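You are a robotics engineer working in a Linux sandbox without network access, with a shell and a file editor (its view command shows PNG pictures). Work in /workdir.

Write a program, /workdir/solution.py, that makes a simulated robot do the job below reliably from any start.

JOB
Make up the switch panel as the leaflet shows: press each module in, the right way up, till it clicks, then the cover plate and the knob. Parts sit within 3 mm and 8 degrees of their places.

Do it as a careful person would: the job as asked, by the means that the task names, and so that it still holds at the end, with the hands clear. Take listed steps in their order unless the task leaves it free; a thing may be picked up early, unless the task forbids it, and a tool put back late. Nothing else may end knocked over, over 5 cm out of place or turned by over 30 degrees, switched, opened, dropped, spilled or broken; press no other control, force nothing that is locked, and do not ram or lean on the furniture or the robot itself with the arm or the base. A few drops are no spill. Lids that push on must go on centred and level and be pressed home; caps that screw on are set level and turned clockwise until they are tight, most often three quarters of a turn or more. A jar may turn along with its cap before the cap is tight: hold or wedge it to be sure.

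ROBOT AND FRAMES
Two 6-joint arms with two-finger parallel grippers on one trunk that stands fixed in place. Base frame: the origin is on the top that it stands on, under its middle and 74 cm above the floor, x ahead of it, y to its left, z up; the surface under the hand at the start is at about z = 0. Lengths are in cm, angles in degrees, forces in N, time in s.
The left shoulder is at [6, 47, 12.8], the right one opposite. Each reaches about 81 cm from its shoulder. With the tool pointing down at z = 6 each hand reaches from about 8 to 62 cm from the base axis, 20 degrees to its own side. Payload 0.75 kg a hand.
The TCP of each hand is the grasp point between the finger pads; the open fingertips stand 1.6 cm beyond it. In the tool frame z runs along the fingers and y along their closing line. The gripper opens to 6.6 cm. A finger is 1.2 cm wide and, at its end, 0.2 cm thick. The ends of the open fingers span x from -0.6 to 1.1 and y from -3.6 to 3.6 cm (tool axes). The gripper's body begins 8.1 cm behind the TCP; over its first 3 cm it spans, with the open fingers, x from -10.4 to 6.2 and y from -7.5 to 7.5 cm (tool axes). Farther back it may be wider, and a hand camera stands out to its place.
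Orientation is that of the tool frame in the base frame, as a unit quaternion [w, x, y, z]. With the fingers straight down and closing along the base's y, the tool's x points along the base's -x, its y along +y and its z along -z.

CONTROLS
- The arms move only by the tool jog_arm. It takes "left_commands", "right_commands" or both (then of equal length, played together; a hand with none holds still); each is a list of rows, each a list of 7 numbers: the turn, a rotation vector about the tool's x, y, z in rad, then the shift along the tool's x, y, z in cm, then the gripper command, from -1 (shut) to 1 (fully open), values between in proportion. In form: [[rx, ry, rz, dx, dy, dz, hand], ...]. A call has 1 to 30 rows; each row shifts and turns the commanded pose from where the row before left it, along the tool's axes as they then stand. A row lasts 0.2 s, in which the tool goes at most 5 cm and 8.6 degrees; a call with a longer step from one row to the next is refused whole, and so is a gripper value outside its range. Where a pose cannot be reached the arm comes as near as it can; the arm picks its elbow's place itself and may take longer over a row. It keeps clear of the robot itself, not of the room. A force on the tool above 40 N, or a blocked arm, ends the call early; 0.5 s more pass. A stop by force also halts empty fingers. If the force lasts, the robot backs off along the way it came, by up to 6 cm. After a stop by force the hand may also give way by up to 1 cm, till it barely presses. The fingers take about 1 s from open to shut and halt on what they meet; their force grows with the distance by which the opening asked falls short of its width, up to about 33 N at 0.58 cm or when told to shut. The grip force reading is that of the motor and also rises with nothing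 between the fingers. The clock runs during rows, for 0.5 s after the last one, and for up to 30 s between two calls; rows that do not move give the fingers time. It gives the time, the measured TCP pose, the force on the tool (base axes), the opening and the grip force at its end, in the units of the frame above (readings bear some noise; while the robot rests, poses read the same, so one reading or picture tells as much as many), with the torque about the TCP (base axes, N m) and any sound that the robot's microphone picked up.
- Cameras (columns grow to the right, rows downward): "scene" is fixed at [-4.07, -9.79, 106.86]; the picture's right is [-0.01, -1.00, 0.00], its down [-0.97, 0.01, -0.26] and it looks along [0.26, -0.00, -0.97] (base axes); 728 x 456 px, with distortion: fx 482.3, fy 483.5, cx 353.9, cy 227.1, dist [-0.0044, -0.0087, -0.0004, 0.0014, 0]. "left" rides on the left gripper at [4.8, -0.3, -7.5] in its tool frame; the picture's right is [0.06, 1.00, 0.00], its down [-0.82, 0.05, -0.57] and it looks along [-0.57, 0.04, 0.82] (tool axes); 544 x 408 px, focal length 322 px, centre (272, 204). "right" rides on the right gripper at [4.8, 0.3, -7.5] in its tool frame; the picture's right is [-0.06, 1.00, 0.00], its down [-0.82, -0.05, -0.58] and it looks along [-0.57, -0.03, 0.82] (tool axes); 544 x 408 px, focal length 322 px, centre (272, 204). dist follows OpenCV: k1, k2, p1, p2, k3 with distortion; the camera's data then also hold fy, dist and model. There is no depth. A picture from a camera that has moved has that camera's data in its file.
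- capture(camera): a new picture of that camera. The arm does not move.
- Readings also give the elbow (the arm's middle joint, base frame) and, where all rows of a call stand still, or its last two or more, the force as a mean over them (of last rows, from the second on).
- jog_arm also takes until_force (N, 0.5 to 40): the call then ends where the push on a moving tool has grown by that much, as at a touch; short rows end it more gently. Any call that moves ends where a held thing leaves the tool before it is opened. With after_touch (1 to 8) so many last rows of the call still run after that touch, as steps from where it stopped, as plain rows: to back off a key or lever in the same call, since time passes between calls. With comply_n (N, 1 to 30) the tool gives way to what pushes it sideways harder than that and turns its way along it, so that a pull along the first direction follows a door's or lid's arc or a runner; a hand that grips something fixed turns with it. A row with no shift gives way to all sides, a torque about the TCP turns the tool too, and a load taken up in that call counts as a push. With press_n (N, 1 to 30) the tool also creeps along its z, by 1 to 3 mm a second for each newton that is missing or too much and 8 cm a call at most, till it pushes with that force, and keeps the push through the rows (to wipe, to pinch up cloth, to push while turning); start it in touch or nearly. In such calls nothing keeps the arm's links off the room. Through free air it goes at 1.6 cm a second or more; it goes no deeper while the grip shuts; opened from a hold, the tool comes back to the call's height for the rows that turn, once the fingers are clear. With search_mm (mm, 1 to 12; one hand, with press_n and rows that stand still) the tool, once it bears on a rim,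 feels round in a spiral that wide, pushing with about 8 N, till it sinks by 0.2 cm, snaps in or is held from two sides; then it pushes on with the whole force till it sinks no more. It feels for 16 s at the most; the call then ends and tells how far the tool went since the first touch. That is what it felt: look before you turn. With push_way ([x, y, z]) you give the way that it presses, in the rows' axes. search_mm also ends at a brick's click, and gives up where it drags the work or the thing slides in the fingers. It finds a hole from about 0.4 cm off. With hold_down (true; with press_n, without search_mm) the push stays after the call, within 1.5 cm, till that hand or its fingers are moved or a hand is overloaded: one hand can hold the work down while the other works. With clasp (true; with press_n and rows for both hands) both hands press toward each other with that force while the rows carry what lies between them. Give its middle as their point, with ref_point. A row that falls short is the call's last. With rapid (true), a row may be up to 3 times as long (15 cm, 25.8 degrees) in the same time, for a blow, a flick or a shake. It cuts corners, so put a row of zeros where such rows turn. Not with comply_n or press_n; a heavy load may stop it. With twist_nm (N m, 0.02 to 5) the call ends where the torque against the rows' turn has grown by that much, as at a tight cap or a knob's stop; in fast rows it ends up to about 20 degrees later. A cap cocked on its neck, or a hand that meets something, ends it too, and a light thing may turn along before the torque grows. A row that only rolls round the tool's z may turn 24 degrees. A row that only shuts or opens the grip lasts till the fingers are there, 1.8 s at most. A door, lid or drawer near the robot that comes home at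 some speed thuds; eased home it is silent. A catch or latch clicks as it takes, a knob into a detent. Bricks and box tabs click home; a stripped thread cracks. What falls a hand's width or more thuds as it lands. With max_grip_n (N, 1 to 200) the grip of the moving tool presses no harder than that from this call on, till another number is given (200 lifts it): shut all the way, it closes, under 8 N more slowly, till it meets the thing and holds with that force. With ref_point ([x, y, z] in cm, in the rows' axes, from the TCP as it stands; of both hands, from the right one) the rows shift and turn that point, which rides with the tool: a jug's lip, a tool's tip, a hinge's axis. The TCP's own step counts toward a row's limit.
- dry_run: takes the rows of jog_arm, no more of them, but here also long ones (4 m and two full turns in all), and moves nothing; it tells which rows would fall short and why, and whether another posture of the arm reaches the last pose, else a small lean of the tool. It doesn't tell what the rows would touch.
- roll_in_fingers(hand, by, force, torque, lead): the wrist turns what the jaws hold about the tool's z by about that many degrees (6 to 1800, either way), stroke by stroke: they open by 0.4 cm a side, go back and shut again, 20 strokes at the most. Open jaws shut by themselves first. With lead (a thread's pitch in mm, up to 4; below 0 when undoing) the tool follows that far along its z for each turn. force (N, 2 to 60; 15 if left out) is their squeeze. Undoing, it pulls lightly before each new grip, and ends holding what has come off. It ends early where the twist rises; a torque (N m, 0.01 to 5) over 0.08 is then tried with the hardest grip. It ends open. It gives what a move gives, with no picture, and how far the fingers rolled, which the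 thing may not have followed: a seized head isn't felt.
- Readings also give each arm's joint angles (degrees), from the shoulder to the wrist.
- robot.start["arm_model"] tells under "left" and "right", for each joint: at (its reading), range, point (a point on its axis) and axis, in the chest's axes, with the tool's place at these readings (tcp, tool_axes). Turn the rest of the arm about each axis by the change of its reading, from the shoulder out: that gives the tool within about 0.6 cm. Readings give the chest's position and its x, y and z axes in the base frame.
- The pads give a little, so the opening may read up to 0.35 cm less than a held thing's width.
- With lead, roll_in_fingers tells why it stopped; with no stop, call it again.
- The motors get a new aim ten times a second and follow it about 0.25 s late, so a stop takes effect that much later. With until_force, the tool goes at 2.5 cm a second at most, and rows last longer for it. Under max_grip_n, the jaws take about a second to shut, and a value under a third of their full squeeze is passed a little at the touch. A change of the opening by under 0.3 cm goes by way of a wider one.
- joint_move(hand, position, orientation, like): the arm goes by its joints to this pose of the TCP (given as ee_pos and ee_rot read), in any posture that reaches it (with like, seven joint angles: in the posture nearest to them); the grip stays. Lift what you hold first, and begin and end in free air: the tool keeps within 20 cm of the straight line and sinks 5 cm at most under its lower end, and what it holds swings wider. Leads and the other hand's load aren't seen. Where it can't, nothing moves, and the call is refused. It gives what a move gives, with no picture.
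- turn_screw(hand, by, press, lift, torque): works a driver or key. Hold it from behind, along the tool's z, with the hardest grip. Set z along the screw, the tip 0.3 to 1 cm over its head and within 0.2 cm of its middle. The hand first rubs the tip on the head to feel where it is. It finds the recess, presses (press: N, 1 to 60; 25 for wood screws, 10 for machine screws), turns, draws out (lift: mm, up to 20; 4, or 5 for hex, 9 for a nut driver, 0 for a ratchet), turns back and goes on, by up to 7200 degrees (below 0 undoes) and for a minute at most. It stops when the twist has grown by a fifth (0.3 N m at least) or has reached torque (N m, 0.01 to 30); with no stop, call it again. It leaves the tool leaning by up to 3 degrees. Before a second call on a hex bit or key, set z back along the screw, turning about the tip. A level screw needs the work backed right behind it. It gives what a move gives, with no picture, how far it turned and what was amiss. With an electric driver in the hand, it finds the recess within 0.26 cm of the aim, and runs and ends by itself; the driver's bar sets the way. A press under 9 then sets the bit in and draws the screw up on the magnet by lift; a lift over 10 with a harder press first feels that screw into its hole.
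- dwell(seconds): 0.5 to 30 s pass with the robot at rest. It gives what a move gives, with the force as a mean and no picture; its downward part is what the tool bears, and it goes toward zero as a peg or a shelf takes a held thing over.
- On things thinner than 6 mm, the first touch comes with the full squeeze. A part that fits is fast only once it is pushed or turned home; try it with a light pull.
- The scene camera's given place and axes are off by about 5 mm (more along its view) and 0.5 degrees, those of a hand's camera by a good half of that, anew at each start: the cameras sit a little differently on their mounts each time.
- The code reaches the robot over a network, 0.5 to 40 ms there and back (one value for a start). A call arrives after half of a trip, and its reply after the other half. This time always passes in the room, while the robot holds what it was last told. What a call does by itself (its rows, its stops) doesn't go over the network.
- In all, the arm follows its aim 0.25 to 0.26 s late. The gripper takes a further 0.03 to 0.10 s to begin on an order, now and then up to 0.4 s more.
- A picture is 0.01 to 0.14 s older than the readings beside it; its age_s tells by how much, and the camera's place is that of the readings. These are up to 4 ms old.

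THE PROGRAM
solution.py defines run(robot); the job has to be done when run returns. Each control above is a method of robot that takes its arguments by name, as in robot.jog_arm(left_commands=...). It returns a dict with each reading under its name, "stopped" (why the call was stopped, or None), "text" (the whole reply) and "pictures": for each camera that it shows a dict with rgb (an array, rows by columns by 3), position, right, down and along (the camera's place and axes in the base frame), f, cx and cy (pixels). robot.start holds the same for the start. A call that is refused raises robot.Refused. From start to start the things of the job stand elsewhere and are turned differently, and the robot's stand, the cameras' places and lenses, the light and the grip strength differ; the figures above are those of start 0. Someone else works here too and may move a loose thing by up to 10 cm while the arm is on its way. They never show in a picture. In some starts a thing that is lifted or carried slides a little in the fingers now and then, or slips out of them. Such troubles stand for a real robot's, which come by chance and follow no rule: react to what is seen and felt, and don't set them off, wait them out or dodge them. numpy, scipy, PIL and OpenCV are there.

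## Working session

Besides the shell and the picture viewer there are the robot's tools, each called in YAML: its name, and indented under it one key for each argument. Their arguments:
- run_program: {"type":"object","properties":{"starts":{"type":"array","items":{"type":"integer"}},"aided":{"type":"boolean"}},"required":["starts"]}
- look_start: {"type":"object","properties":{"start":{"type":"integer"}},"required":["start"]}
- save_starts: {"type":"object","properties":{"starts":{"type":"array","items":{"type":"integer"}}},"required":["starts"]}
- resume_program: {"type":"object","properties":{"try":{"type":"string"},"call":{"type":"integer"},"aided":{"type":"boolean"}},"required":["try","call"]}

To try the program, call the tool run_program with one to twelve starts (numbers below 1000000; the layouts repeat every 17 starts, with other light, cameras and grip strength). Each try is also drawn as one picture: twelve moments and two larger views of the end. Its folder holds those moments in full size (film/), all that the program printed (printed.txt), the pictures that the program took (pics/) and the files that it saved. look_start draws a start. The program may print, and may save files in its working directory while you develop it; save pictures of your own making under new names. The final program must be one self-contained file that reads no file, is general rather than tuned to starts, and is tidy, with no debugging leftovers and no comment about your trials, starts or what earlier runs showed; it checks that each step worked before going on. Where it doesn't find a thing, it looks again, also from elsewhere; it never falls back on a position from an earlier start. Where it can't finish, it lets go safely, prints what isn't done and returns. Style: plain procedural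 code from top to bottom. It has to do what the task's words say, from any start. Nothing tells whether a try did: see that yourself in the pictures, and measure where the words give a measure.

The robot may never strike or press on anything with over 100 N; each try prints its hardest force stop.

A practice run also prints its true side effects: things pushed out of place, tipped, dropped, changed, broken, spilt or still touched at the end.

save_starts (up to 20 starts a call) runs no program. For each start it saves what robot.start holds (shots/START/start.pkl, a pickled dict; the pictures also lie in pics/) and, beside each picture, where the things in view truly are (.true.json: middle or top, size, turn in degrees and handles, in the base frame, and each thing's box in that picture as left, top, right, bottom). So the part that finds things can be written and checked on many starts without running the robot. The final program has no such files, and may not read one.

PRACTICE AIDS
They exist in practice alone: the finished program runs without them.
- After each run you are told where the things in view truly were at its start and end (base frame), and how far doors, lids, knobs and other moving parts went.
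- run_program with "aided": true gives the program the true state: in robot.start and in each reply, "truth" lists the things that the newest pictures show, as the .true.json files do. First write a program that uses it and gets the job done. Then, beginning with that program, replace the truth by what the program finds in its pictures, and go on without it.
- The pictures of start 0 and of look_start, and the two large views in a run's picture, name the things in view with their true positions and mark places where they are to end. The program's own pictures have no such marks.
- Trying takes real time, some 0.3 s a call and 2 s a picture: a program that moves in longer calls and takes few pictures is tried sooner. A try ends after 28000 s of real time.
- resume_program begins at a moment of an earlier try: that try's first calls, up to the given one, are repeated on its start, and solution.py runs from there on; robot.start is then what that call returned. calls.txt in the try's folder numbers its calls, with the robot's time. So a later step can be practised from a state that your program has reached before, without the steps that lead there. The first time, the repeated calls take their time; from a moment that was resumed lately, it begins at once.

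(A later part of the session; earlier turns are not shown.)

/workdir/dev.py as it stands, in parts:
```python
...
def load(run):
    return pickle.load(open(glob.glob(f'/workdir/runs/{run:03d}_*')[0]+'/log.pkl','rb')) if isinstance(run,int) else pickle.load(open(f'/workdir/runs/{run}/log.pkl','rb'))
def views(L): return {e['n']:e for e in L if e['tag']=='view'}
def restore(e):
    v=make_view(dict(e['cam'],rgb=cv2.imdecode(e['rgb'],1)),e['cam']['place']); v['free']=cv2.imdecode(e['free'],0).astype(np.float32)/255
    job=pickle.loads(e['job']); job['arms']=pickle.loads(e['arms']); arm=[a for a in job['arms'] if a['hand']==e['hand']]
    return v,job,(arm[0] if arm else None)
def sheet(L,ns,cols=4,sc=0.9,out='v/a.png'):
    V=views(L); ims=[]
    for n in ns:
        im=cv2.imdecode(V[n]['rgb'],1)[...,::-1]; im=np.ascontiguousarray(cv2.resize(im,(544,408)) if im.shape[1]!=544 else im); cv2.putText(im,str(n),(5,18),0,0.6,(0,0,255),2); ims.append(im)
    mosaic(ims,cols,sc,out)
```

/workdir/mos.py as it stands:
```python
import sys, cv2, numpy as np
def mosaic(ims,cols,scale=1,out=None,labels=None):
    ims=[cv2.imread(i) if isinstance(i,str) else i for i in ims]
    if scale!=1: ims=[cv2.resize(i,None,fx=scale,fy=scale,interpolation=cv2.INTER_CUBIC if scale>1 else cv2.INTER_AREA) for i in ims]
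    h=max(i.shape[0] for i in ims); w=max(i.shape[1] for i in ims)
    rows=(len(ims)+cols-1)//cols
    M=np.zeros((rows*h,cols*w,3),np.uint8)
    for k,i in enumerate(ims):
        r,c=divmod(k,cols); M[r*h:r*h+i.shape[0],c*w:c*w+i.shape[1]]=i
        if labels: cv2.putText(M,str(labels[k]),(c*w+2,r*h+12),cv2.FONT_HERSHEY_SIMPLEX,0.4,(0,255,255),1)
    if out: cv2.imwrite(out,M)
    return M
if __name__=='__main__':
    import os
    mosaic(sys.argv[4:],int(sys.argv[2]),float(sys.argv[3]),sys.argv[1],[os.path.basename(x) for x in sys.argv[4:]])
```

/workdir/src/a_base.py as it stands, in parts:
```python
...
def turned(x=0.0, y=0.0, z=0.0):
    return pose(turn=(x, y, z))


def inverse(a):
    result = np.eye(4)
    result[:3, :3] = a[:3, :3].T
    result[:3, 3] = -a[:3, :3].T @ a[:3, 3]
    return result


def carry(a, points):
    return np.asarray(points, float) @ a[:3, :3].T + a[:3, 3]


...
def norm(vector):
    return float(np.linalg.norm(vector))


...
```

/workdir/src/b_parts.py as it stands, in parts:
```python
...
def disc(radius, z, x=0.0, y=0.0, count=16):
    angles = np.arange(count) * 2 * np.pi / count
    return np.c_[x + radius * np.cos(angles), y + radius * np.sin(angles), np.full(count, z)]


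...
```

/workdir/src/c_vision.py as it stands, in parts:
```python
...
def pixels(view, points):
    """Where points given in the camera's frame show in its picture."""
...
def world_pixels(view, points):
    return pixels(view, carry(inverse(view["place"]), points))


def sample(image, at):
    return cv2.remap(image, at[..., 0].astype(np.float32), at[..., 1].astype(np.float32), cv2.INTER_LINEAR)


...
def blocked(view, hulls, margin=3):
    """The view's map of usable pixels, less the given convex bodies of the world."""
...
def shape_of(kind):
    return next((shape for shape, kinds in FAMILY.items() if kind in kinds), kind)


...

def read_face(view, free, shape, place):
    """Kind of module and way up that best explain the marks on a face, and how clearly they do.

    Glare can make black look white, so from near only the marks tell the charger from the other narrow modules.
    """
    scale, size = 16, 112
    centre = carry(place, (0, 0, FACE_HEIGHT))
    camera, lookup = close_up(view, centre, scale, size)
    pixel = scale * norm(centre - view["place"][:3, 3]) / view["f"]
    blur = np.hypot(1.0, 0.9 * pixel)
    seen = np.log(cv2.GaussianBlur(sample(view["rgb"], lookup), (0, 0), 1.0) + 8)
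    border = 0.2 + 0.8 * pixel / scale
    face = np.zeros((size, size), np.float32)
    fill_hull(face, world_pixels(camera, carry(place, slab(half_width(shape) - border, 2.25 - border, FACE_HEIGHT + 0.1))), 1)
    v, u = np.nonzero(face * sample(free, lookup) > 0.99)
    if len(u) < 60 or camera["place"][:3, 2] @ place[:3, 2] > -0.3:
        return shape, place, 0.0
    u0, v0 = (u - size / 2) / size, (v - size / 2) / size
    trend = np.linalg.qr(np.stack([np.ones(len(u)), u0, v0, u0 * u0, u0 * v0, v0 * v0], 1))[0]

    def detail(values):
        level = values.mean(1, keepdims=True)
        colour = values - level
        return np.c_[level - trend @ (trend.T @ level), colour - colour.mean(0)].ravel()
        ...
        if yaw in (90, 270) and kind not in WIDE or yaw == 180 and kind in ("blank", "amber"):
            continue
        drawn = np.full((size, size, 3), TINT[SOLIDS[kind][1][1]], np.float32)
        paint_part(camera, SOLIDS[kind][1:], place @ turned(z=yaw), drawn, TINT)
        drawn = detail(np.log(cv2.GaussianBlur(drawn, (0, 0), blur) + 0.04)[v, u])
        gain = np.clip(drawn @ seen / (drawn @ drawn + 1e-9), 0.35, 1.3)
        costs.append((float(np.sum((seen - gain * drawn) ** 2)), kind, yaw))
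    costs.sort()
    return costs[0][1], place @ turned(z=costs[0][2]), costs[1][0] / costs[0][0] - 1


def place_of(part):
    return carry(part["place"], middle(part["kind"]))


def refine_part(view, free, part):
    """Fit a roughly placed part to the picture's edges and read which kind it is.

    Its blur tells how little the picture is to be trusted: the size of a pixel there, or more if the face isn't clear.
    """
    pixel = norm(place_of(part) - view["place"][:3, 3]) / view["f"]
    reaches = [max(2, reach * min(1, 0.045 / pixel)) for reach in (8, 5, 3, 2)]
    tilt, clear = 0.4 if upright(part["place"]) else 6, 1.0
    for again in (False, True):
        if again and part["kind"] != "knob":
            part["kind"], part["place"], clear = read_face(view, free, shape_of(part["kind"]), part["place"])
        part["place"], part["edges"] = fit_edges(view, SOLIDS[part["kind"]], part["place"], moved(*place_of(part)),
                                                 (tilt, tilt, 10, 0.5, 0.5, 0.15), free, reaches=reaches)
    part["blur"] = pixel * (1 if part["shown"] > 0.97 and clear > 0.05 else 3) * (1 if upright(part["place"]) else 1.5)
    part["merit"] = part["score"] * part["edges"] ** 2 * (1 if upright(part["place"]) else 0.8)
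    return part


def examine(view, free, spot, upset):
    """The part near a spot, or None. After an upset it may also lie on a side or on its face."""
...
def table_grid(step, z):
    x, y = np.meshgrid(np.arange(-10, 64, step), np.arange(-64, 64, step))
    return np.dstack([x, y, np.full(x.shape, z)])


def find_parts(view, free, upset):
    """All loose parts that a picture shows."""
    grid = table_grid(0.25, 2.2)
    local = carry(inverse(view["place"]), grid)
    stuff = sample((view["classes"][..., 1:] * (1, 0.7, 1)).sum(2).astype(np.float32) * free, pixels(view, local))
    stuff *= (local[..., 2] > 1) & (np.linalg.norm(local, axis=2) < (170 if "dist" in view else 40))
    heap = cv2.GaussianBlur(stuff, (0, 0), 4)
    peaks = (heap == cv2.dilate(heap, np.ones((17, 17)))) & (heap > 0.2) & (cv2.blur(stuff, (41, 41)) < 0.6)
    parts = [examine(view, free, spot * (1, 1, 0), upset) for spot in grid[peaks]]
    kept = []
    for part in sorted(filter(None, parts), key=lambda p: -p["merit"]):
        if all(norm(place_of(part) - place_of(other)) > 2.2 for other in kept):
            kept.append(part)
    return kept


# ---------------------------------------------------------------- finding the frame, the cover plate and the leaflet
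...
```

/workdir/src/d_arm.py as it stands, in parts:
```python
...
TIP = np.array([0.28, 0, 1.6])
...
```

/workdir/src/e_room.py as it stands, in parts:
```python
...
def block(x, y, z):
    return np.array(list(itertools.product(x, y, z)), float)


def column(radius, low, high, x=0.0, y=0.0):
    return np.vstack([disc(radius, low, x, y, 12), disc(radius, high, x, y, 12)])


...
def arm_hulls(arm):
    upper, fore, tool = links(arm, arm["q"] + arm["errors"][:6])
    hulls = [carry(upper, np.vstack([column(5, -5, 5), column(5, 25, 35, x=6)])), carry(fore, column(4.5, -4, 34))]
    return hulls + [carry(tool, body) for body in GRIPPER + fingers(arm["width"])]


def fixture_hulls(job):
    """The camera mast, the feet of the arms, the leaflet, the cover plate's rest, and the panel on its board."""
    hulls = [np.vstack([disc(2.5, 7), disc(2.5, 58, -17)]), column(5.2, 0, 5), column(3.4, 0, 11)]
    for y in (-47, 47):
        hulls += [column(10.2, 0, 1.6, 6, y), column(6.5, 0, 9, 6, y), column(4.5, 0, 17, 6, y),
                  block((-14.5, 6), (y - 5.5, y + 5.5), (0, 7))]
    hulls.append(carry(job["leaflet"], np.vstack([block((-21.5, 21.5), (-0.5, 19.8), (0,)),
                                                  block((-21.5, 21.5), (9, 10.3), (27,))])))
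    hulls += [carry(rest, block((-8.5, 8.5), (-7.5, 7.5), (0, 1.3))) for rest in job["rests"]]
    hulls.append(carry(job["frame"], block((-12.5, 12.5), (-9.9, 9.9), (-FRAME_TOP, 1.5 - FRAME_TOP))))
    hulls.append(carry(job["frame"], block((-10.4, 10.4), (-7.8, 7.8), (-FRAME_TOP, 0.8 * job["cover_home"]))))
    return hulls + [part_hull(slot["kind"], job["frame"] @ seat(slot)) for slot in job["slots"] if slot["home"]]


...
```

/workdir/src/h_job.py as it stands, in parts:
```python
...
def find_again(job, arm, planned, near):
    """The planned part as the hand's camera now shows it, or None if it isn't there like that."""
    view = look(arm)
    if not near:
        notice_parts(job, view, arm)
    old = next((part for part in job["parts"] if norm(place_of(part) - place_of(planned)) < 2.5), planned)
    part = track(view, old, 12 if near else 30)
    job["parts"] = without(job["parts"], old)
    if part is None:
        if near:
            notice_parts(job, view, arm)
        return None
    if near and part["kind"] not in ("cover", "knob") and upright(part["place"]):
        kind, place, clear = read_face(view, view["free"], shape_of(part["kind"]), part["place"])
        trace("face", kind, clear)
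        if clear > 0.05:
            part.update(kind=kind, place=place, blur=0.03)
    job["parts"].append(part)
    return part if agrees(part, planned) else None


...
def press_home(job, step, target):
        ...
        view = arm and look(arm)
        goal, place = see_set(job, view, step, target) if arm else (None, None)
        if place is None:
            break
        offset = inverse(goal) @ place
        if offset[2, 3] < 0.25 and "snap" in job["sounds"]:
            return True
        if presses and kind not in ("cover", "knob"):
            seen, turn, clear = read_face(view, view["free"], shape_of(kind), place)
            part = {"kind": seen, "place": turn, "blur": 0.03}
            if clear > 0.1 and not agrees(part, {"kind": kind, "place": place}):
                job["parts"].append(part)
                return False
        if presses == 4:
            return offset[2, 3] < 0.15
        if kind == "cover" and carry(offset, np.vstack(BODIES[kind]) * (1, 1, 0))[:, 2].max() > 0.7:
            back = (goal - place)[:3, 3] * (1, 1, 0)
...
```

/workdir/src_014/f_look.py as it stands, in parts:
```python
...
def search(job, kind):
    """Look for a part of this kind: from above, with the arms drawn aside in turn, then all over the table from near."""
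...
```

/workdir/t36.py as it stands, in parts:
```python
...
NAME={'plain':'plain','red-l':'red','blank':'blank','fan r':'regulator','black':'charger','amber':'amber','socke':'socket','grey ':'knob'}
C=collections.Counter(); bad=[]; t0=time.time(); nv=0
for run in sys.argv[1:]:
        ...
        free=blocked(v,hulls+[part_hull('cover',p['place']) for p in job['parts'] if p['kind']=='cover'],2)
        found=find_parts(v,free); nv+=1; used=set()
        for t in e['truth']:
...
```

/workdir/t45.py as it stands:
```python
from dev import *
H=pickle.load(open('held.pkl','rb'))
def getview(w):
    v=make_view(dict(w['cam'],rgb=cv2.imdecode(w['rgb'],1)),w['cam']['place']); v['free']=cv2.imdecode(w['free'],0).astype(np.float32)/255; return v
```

View /workdir/v/a.png

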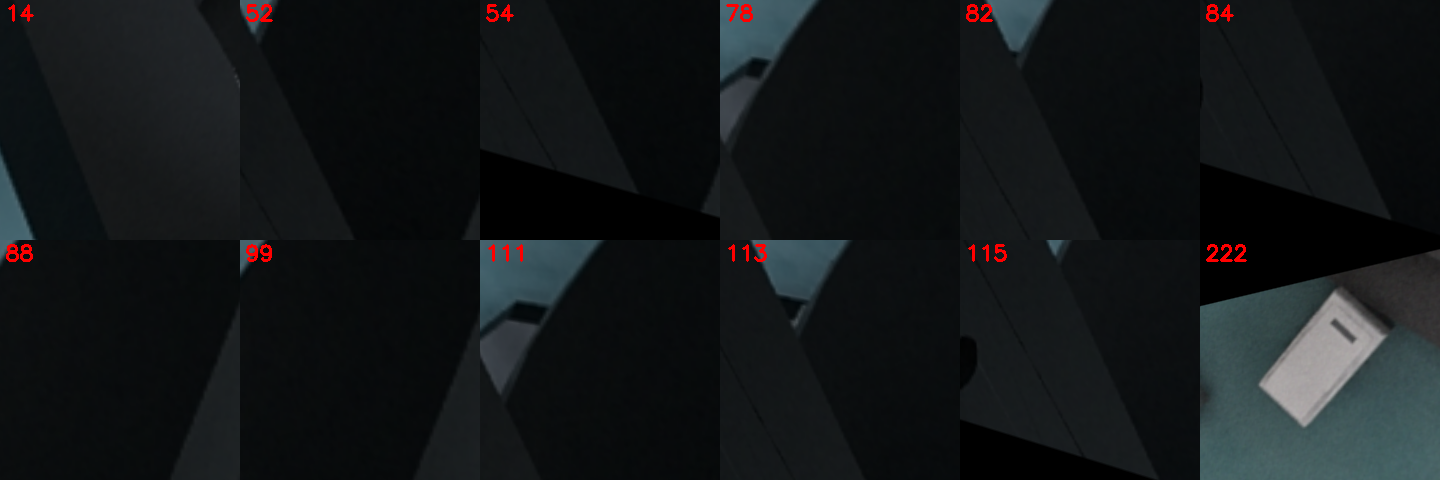

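```bash
cd /workdir && cat > t48.py <<'E'
exec(open('t45.py').read())
R={(r['run'],r['n']):r for r in pickle.load(open('o0.pkl','rb'))+pickle.load(open('o1.pkl','rb'))}
sc=lambda f:f[3]*(f[2]-0.35)
for o in H:
    if o['kind']=='cover': continue
    tip=carry(inverse(o['prior']),TIP); lean=np.degrees(np.arccos(-o['prior'][2,2]))
    ds=[max(R[o['run'],w['n']]['fits'],key=lambda f:sc(f)*(1.15 if f is R[o['run'],w['n']]['fits'][0] else 1))[0] for w in o['views'][:3]]
    big=any(abs(d[1])>4 or abs(d[5])>0.28 for d in ds)
    if big or o['width']<4 and o['kind']!='knob' or tip[2]>1.6: print(o['run'],o['views'][0]['n'],o['kind'],o['width'],'tip',tip.round(1),'lean %.0f'%lean,'SLID' if big else '',[(round(d[1]),round(float(d[5]),1)) for d in ds])
E
python3 t48.py; awk '$1>=83 && $1<=94' runs/019_start5/trace.txt | grep -v -E "taken|dry" | cut -c1-150;  awk '$1>=613 && $1<=619' runs/019_start5/trace.txt | cut -c1-150; python3 - <<'E'
exec(open('/workdir/dev.py').read())
L=load('019_start5')
for e in L:
    if 612<=e['n']<=619:
        if e['tag']=='view': print(e['n'],[(t['centre'],t['yaw'],t['tilt']) for t in e['truth'] if 'socket' in t['name']])
        else: print(e['n'],e['q']-e['path'][-1])
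sheet(L,[613,619],2,1.2)
E
```

```text
019_start5 92 plain 4.5 tip [0.3 0.  1.3] lean 16 SLID [(-10, 0.4), (-10, 0.1)]
019_start5 278 blank 4.5 tip [0.2 0.  1.9] lean 16  [(0, -0.0), (0, -0.0), (0, 0.0)]
019_start5 309 regulator 4.5 tip [0.2 0.  1.9] lean 8  [(0, 0.0), (0, 0.0), (0, 0.0)]
019_start5 468 red 4.5 tip [ 0.  -0.   2.1] lean 0 SLID [(1, 0.6)]
019_start5 611 socket 4.5 tip [-0.3  0.   1.1] lean 8 SLID [(0, 0.0), (0, -0.0), (8, -0.6)]
019_start5 670 red 4.5 tip [ 0.6 -0.   2.7] lean 88  [(0, 0.0), (3, 0.0)]
019_start5 689 red 4.5 tip [0.3 0.  2.3] lean 48  [(0, 0.0), (0, -0.0)]
019_start6 363 amber 2.2 tip [0.  0.1 2.1] lean 0  [(0, 0.0), (0, 0.0), (0, 0.0)]
019_start6 395 red 4.5 tip [ 0.  -0.   2.1] lean 0  [(0, 0.0), (0, 0.0), (0, 0.0)]
019_start6 528 red 2.2 tip [0.  0.1 2.2] lean 0  [(0, 0.0), (0, 0.0), (0, 0.0)]
019_start6 564 socket 4.45 tip [-0.  -0.2  2.4] lean 32  [(0, -0.1), (0, 0.0)]
019_start8 1021 red 2.2 tip [-0.  -1.1  2. ] lean 16  [(-2, -0.2), (-2, -0.0)]
019_start8 1123 red 4.5 tip [-0.3  0.   1.9] lean 24  [(0, -0.0), (0, 0.0), (0, 0.0)]
019_start8 1278 red 4.5 tip [-0.3  0.   1.8] lean 16  [(1, -0.0), (0, 0.0), (0, -0.0)]
019_start8 1441 socket 4.5 tip [1.  0.  1.7] lean 48 SLID [(4, -0.7), (30, -0.2)]
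019_start8 1503 socket 4.5 tip [0.4 0.  1.3] lean 16 SLID [(0, -0.0), (0, -0.0), (15, -0.2)]
019_start8 1547 socket 4.5 tip [-0.   0.   1.1] lean 0 SLID [(0, -0.0), (0, -0.0), (-16, -0.3)]
019_start10 150 plain 4.5 tip [-0.3  0.   1.9] lean 16  [(0, 0.0), (0, -0.0), (0, -0.0)]
019_start10 194 red 4.5 tip [ 0.  -0.   2.1] lean 0  [(0, 0.0), (0, 0.0), (0, 0.0)]
019_start10 255 regulator 4.5 tip [0.3 0.  1.9] lean 24  [(0, 0.0), (0, 0.0), (0, 0.0)]
019_start10 423 red 4.5 tip [-0.5  0.   2. ] lean 16  [(0, -0.0), (0, -0.0), (0, 0.0)]
014_start4 196 plain 4.5 tip [ 0.1 -0.   1.8] lean 8  [(0, 0.1), (0, 0.0), (0, 0.0)]
014_start11 157 plain 4.5 tip [-0.3  0.   1.7] lean 16  [(0, 0.0), (0, -0.0), (0, -0.0)]
014_start11 252 regulator 4.5 tip [0.1 0.  1.8] lean 8  [(0, 0.0), (0, 0.0), (0, 0.0)]
014_start11 283 charger 2.2 tip [0.  0.  1.1] lean 0  [(-3, 0.0), (0, 0.0), (0, 0.0)]
014_start11 320 amber 4.5 tip [0.3 0.  1.7] lean 16  [(0, -0.0), (0, -0.0), (0, -0.0)]
014_start11 388 red 4.5 tip [-0.2  0.   1.8] lean 16  [(0, -0.0), (0, 0.0), (0, -0.0)]
014_start11 446 red 4.5 tip [-0.2  0.   1.7] lean 8  [(0, -0.0), (0, -0.0), (0, -0.0)]
014_start11 536 socket 4.5 tip [-0.1  0.   2.1] lean 0  [(0, -0.1), (0, -0.0), (0, 0.0)]
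014_start9 216 plain 2.2 tip [0.  0.1 2.3] lean 24  [(0, -0.0), (0, 0.0), (0, -0.0)]
014_start8 83 plain 4.5 tip [0.3 0.  1.1] lean 8 SLID [(-5, 0.1), (-6, -0.0), (-8, -0.0)]
014_start8 183 plain 2.2 tip [-0.  -0.   2.2] lean 8 SLID [(-33, 0.3), (-31, 0.4), (-40, 0.8)]
014_start8 262 red 4.5 tip [ 0.2 -0.   1.8] lean 16  [(0, 0.0)]
014_start10 147 plain 4.5 tip [ 0.  -0.   2.1] lean 0  [(0, 0.0), (0, -0.0), (0, 0.0)]
014_start10 175 red 4.5 tip [ 0.1 -0.   2. ] lean 0  [(0, 0.1), (0, 0.0), (0, 0.0)]
014_start10 212 blank 4.5 tip [-0.3  0.   2.7] lean 16  [(0, -0.0), (0, -0.0), (0, -0.0)]
014_start10 306 regulator 4.5 tip [0.3 0.  1.7] lean 24  [(0, -0.0), (0, 0.0), (0, 0.0)]
  84  161.8 track plain 0.97 [ 0.01 -0.02  0.01  0.01  0.   -0.02]
  86  164.4 track plain 0.85 [-0.   -0.17 -0.09 -0.01 -0.02  0.12]
  86  164.4 face plain 4.06
  89  170.2 grasp [ 0.04  0.06 -0.06]
  90  171.7 width 4.37 4.50
  92  174.6 slid? 0.58 0.83 [ 0.38 -9.66 -0.28  0.05  0.02  0.51]
  92  174.6 held 0.83 [ 0.38 -9.66 -0.28  0.05  0.02  0.51]
  92  174.6 plan plain 10.20 left held 4.50 [ 0.41 -6.34 -0.22  0.29 -0.03  3.45] [18.  4.  0.] None
  94  177.6 held 0.84 [ 0.   -0.03  0.01 -0.    0.    0.  ]
 613 1088.6 extra capture {'taken': ''}
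 613 1088.6 held 0.95 [ 0.03  0.05 -0.05  0.01  0.   -0.  ]
 613 1088.6 panel 0.93 [-0.05  0.14 -0.02 -0.02  0.04  0.06]
 613 1088.6 miss [-2.02  1.17 -0.14 -0.01 -0.69  3.84]
 619 1098.5 extra capture {'taken': ''}
 619 1098.5 slid? 0.08 0.75 [-4.9   7.82  2.75  0.01  0.06 -0.62]
 619 1098.5 held 0.75 [-4.9   7.82  2.75  0.01  0.06 -0.62]
 619 1098.5 panel 0.84 [-0.1   0.03 -0.07 -0.03  0.01  0.05]
 619 1098.5 plan socket 12.13 right held 4.50 [ -24.74    7.63 -176.14   -0.44    0.03    2.15] [  8. -12.   0.] None
612 [-0.06  0.23 -0.02 -0.2  -0.2   0.2 ]
613 [([23.8, -15.0, 4.5], -90.0, 0), ([24.0, -22.3, 12.2], -90.0, 0)]
614 [-0.59 -0.5  -1.08 -0.04 -0.78 -0.25]
619 [([23.8, -15.0, 4.5], -90.0, 0), ([23.8, -21.7, 8.9], -90.0, 9)]
```

View /workdir/v/a.png

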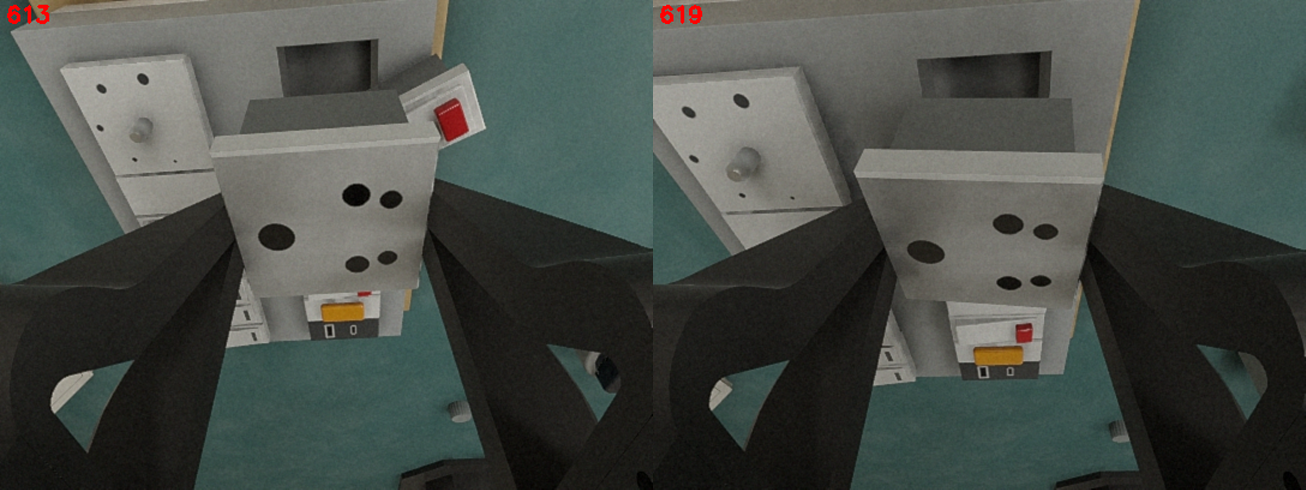

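```bash
cd /workdir && cat > t40.py <<'E'
from dev import *
ims=[]
for run,n in (('019_start10',40),('019_start8',245),('019_start8',133),('019_start6',40)):
    V=views(load(run)); n=min((m for m in V if not V[m]['hand']),key=lambda m:abs(m-n))
    v,job,arm=restore(V[n]); hulls=fixture_hulls(job)+[h for o in job['arms'] for h in arm_hulls(o)]
    free=blocked(v,hulls,2); im=v['rgb'].copy(); im=np.clip(im*1.5,0,255); im[...,0]=np.where(free>0.5,im[...,0],np.minimum(255,im[...,0]+60)); im=np.ascontiguousarray(im.astype(np.uint8)[...,::-1])
    for p in find_parts(v,free,False): cv2.circle(im,tuple(world_pixels(v,place_of(p)).astype(int)),14,(0,255,255),1)
    ims.append(im[200:])
mosaic(ims,2,1.3,'v/a.png')
E
python3 t40.py
```

```text
(no output)
```

View /workdir/v/a.png

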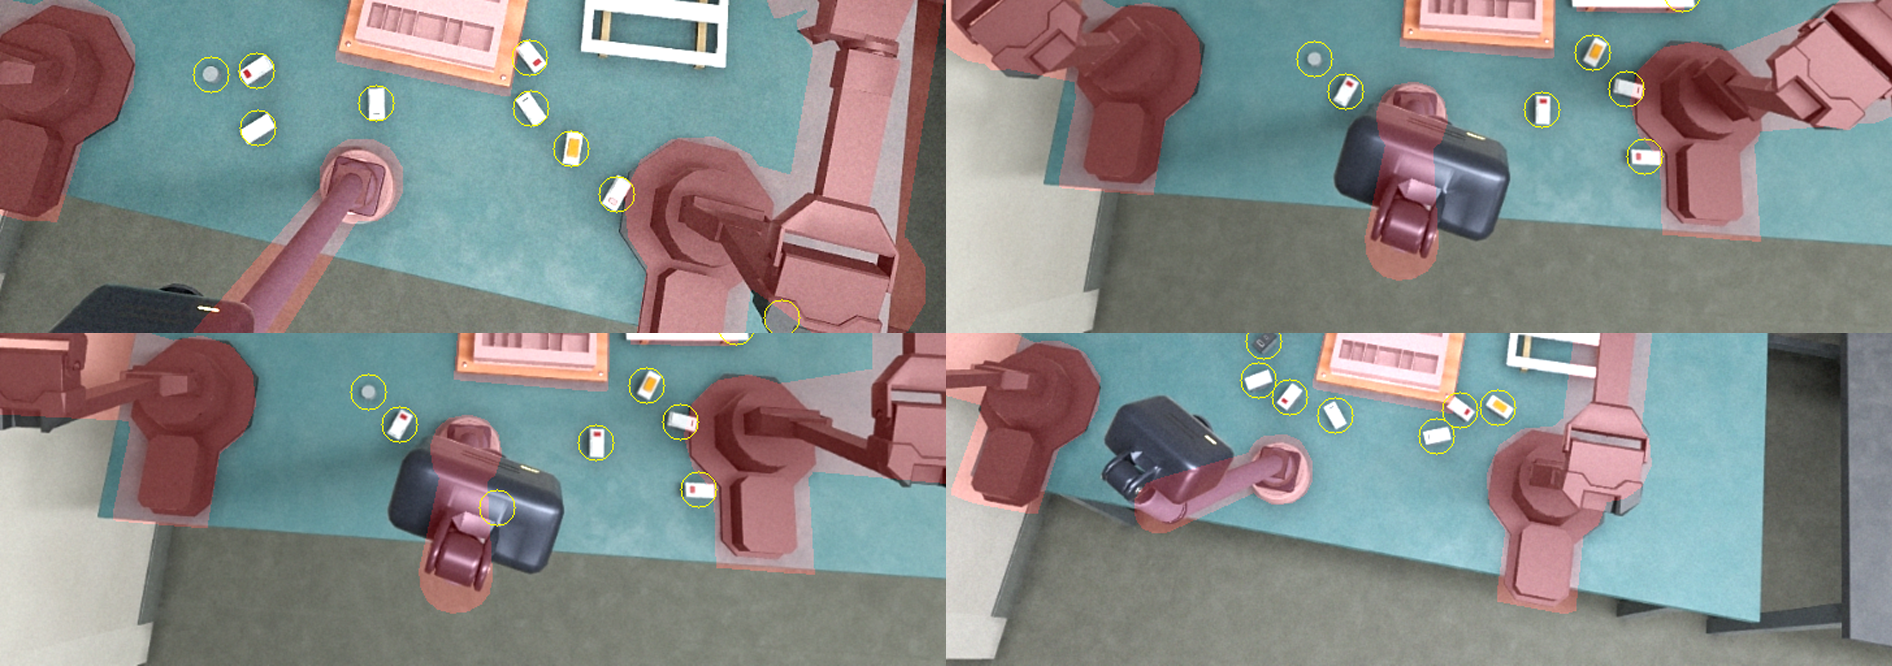

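```bash
cd /workdir && python3 - <<'E'
def sub(f,a,b,n=1):
    s=open(f).read(); assert s.count(a)>=1,(f,a); open(f,'w').write(s.replace(a,b))
sub('src/e_room.py','hulls = [np.vstack([disc(2.5, 7), disc(2.5, 58, -17)]), column(5.2, 0, 5), column(3.4, 0, 11)]',
 'hulls = [np.vstack([disc(2.5, 7), disc(2.5, 58, -17)]), block((-16, -6), (-8.5, 8.5), (54, 63)), column(5.2, 0, 5),\n             column(3.4, 0, 11)]')
sub('src/e_room.py','np.vstack([column(5, -5, 5), column(5, 25, 35, x=6)])','np.vstack([column(5, -5, 5), column(5.8, 23, 35, x=5)])')
E
python3 t40.py
```

```text
(no output)
```

View /workdir/v/a.png

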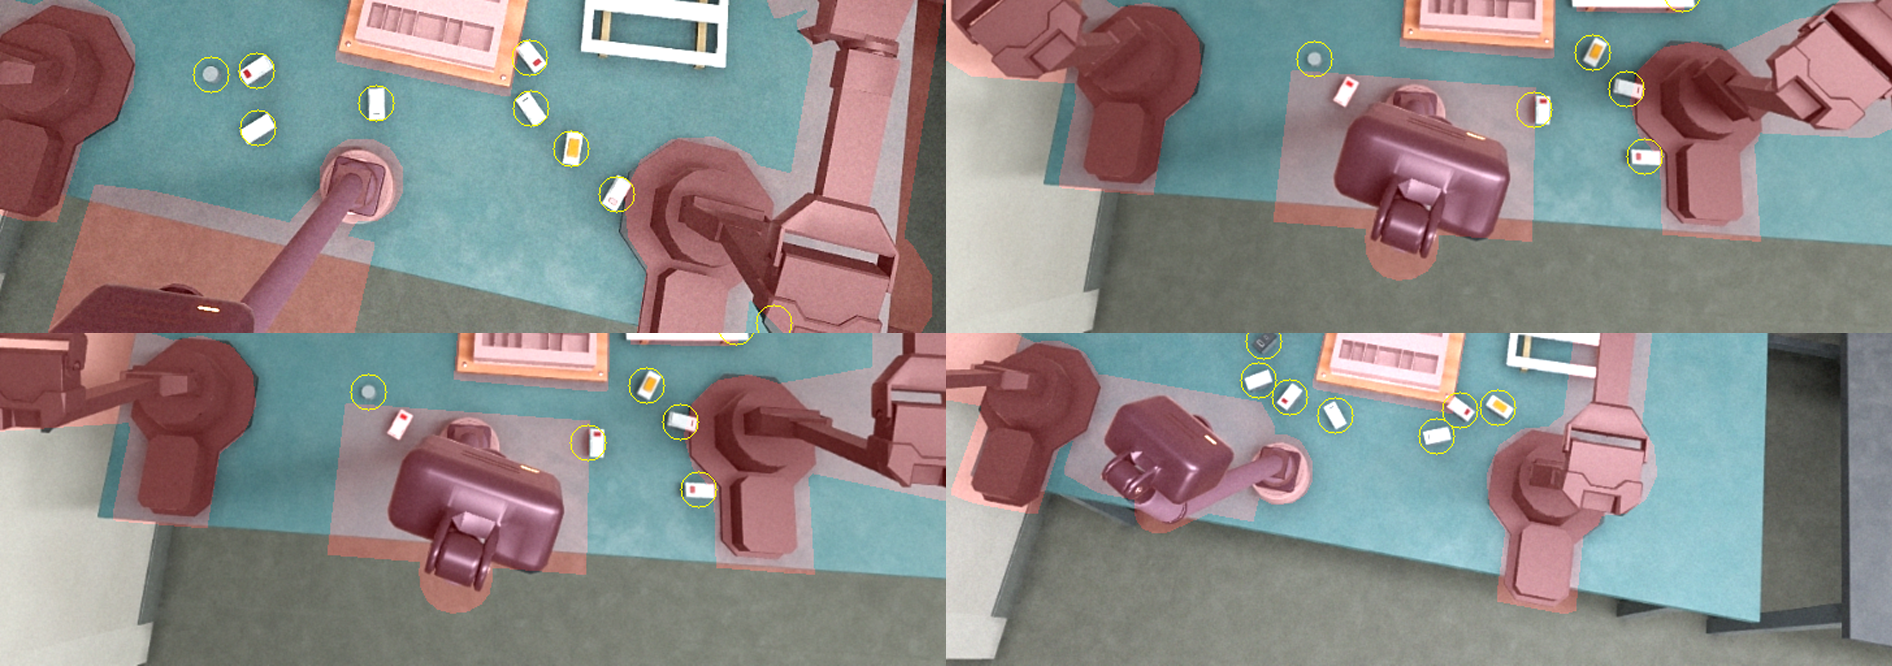

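```bash
cd /workdir && cat > ed.py <<'E'
def sub(f,a,b):
    f='/workdir/src/'+f; s=open(f).read(); assert s.count(a)==1,(f,a,s.count(a)); open(f,'w').write(s.replace(a,b))
def fn(f,name,new):
    import re
    f='/workdir/src/'+f; s=open(f).read(); m=re.search(r'^def '+name+r'\(.*?(?=^\S|\Z)',s[:] .replace('\n\n\n','\n\n\n'),re.S|re.M)
    i=s.index('def '+name+'(') if s.startswith('def '+name+'(') else s.index('\ndef '+name+'(')+1
    m=re.search(r'\n\n\n(?=\S)',s[i:]); j=i+m.start()+1 if m else len(s)
    open(f,'w').write(s[:i]+(new.strip('\n')+'\n' if new.strip() else '')+s[j+(2 if not new.strip() else 0):])
E
python3 - <<'E'
from ed import *
sub('e_room.py','block((-16, -6), (-8.5, 8.5), (54, 63))','block((-14, -9), (-5.8, 5.8), (55, 61))')
fn('c_vision.py','find_parts','''
def find_parts(view, free, upset):
    """All loose parts that a picture shows."""
    grid = table_grid(0.25, 2.2)
    local = carry(inverse(view["place"]), grid)
    classes = sample(view["classes"] * free[..., None], pixels(view, local))
    classes *= ((local[..., 2] > 1) & (np.linalg.norm(local, axis=2) < (170 if "dist" in view else 40)))[..., None]
    heap, around = cv2.GaussianBlur(classes @ (0, 1, 0.7, 1), (0, 0), 4), cv2.blur(classes, (41, 41))
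    peaks = (heap == cv2.dilate(heap, np.ones((17, 17)))) & (heap > 0.16) & (around[..., 0] > 0.35 * around.sum(2))
    parts = [examine(view, free, spot * (1, 1, 0), upset) for spot in grid[peaks]]
    kept = []
    for part in sorted(filter(None, parts), key=lambda p: -p["merit"]):
        if all(norm(place_of(part) - place_of(other)) > 2.2 for other in kept):
            kept.append(part)
    return kept
''')
sub('c_vision.py','def read_face(view, free, shape, place):','def read_face(view, shape, place):')
sub('c_vision.py','''    v, u = np.nonzero(face * sample(free, lookup) > 0.99)
''','''    v, u = np.nonzero(face * sample(view["free"], lookup) > 0.99)
''')
sub('c_vision.py','return costs[0][1], place @ turned(z=costs[0][2]), costs[1][0] / costs[0][0] - 1','return costs[0][1], place @ turned(z=costs[0][2]), (costs[1][0] / costs[0][0] - 1) * (len(u) > 0.85 * face.sum())')
sub('c_vision.py','read_face(view, free, shape_of(part["kind"])','read_face(view, shape_of(part["kind"])')
sub('h_job.py','read_face(view, view["free"], shape_of(part["kind"])','read_face(view, shape_of(part["kind"])')
sub('h_job.py','read_face(view, view["free"], shape_of(kind)','read_face(view, shape_of(kind)')
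E
sed -i 's/find_parts(v,free)/find_parts(v,free,UP)/; s/^C=collections/UP=bool(__import__("os").environ.get("UP")); C=collections/' t36.py
(OMP_NUM_THREADS=1 N=14 python3 t36.py 019_start10 014_start4 014_start9 014_start7 > o1.txt 2>&1 & OMP_NUM_THREADS=1 N=14 python3 t36.py 019_start6 014_start11 014_start8 > o2.txt 2>&1; wait); cat o1.txt o2.txt
```

```text
281 views 0.50 s each
near {'ok': 41}
mid {'part-kind': 9, 'ok': 89, 'miss': 3}
far {'ok': 75, 'miss': 37, 'kind': 1, 'part-kind': 18}
scene {'ok': 219, 'ghost': 11, 'part-kind': 6, 'kind': 7, 'miss': 1}
hand {'ghost': 3}
019_start10:40 ghost knob [ -6.52 -58.82] e0.92 m0.69 b0.60 up1.0
019_start10:43 mid socket miss True 
019_start10:76 mid knob miss True 
019_start10:278 ghost knob [ -6.4  -59.03] e0.92 m0.62 b0.60 up1.0
019_start10:520 ghost knob [ -6.39 -59.05] e0.83 m0.62 b0.60 up1.0
019_start10:531 ghost blank [ -5.49 -57.32] e0.73 m0.37 b0.59 up1.0
019_start10:634 ghost knob [ -6.44 -58.91] e0.87 m0.68 b0.60 up1.0
014_start4:259 ghost knob [45.08 28.32] e0.63 m0.59 b0.33 up1.0
014_start4:555 ghost blank [ 38.4  -41.59] e0.62 m0.62 b0.16 up1.0
014_start7:73 mid socket miss True 
014_start7:250 ghost regulator [-11.82   6.21] e0.64 m0.44 b0.62 up1.0
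014_start7:278 ghost regulator [-11.82   6.2 ] e0.64 m0.43 b0.62 up1.0
014_start7:305 ghost regulator [-11.84   6.19] e0.64 m0.44 b0.62 up1.0
014_start7:383 ghost regulator [-11.83   6.2 ] e0.62 m0.45 b0.62 up1.0
257 views 0.40 s each
near {'ok': 37, 'part-kind': 1}
mid {'ok': 96, 'part-kind': 2, 'miss': 1}
far {'miss': 29, 'part-kind': 9, 'ok': 23, 'kind': 2}
scene {'ok': 115, 'ghost': 14, 'part-kind': 1}
hand {'ghost': 1}
019_start6:38 ghost charger [-7.13 24.64] e0.84 m0.63 b0.73 up1.0
019_start6:101 mid charger miss True 
019_start6:449 ghost charger [-7.42 24.78] e0.61 m0.64 b0.73 up1.0
019_start6:462 ghost charger [-7.42 24.86] e0.69 m0.63 b0.73 up1.0
019_start6:471 ghost charger [-7.42 24.83] e0.61 m0.64 b0.73 up1.0
019_start6:471 ghost knob [ 14.37 -59.92] e0.71 m0.40 b0.73 up1.0
019_start6:752 ghost charger [-7.25 24.63] e0.75 m0.63 b0.73 up1.0
019_start6:755 ghost charger [-7.5 25.4] e0.62 m0.67 b0.73 up1.0
019_start6:764 ghost charger [-7.21 24.62] e0.84 m0.63 b0.73 up1.0
019_start6:764 ghost knob [ 14.33 -59.98] e0.76 m0.44 b0.73 up1.0
019_start6:875 ghost charger [-7.46 24.8 ] e0.62 m0.62 b0.73 up1.0
019_start6:882 ghost charger [-7.23 24.64] e0.76 m0.63 b0.73 up1.0
019_start6:891 ghost charger [-7.14 24.62] e0.78 m0.65 b0.73 up1.0
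019_start6:891 ghost knob [ 14.33 -59.82] e0.76 m0.40 b0.73 up1.0
```

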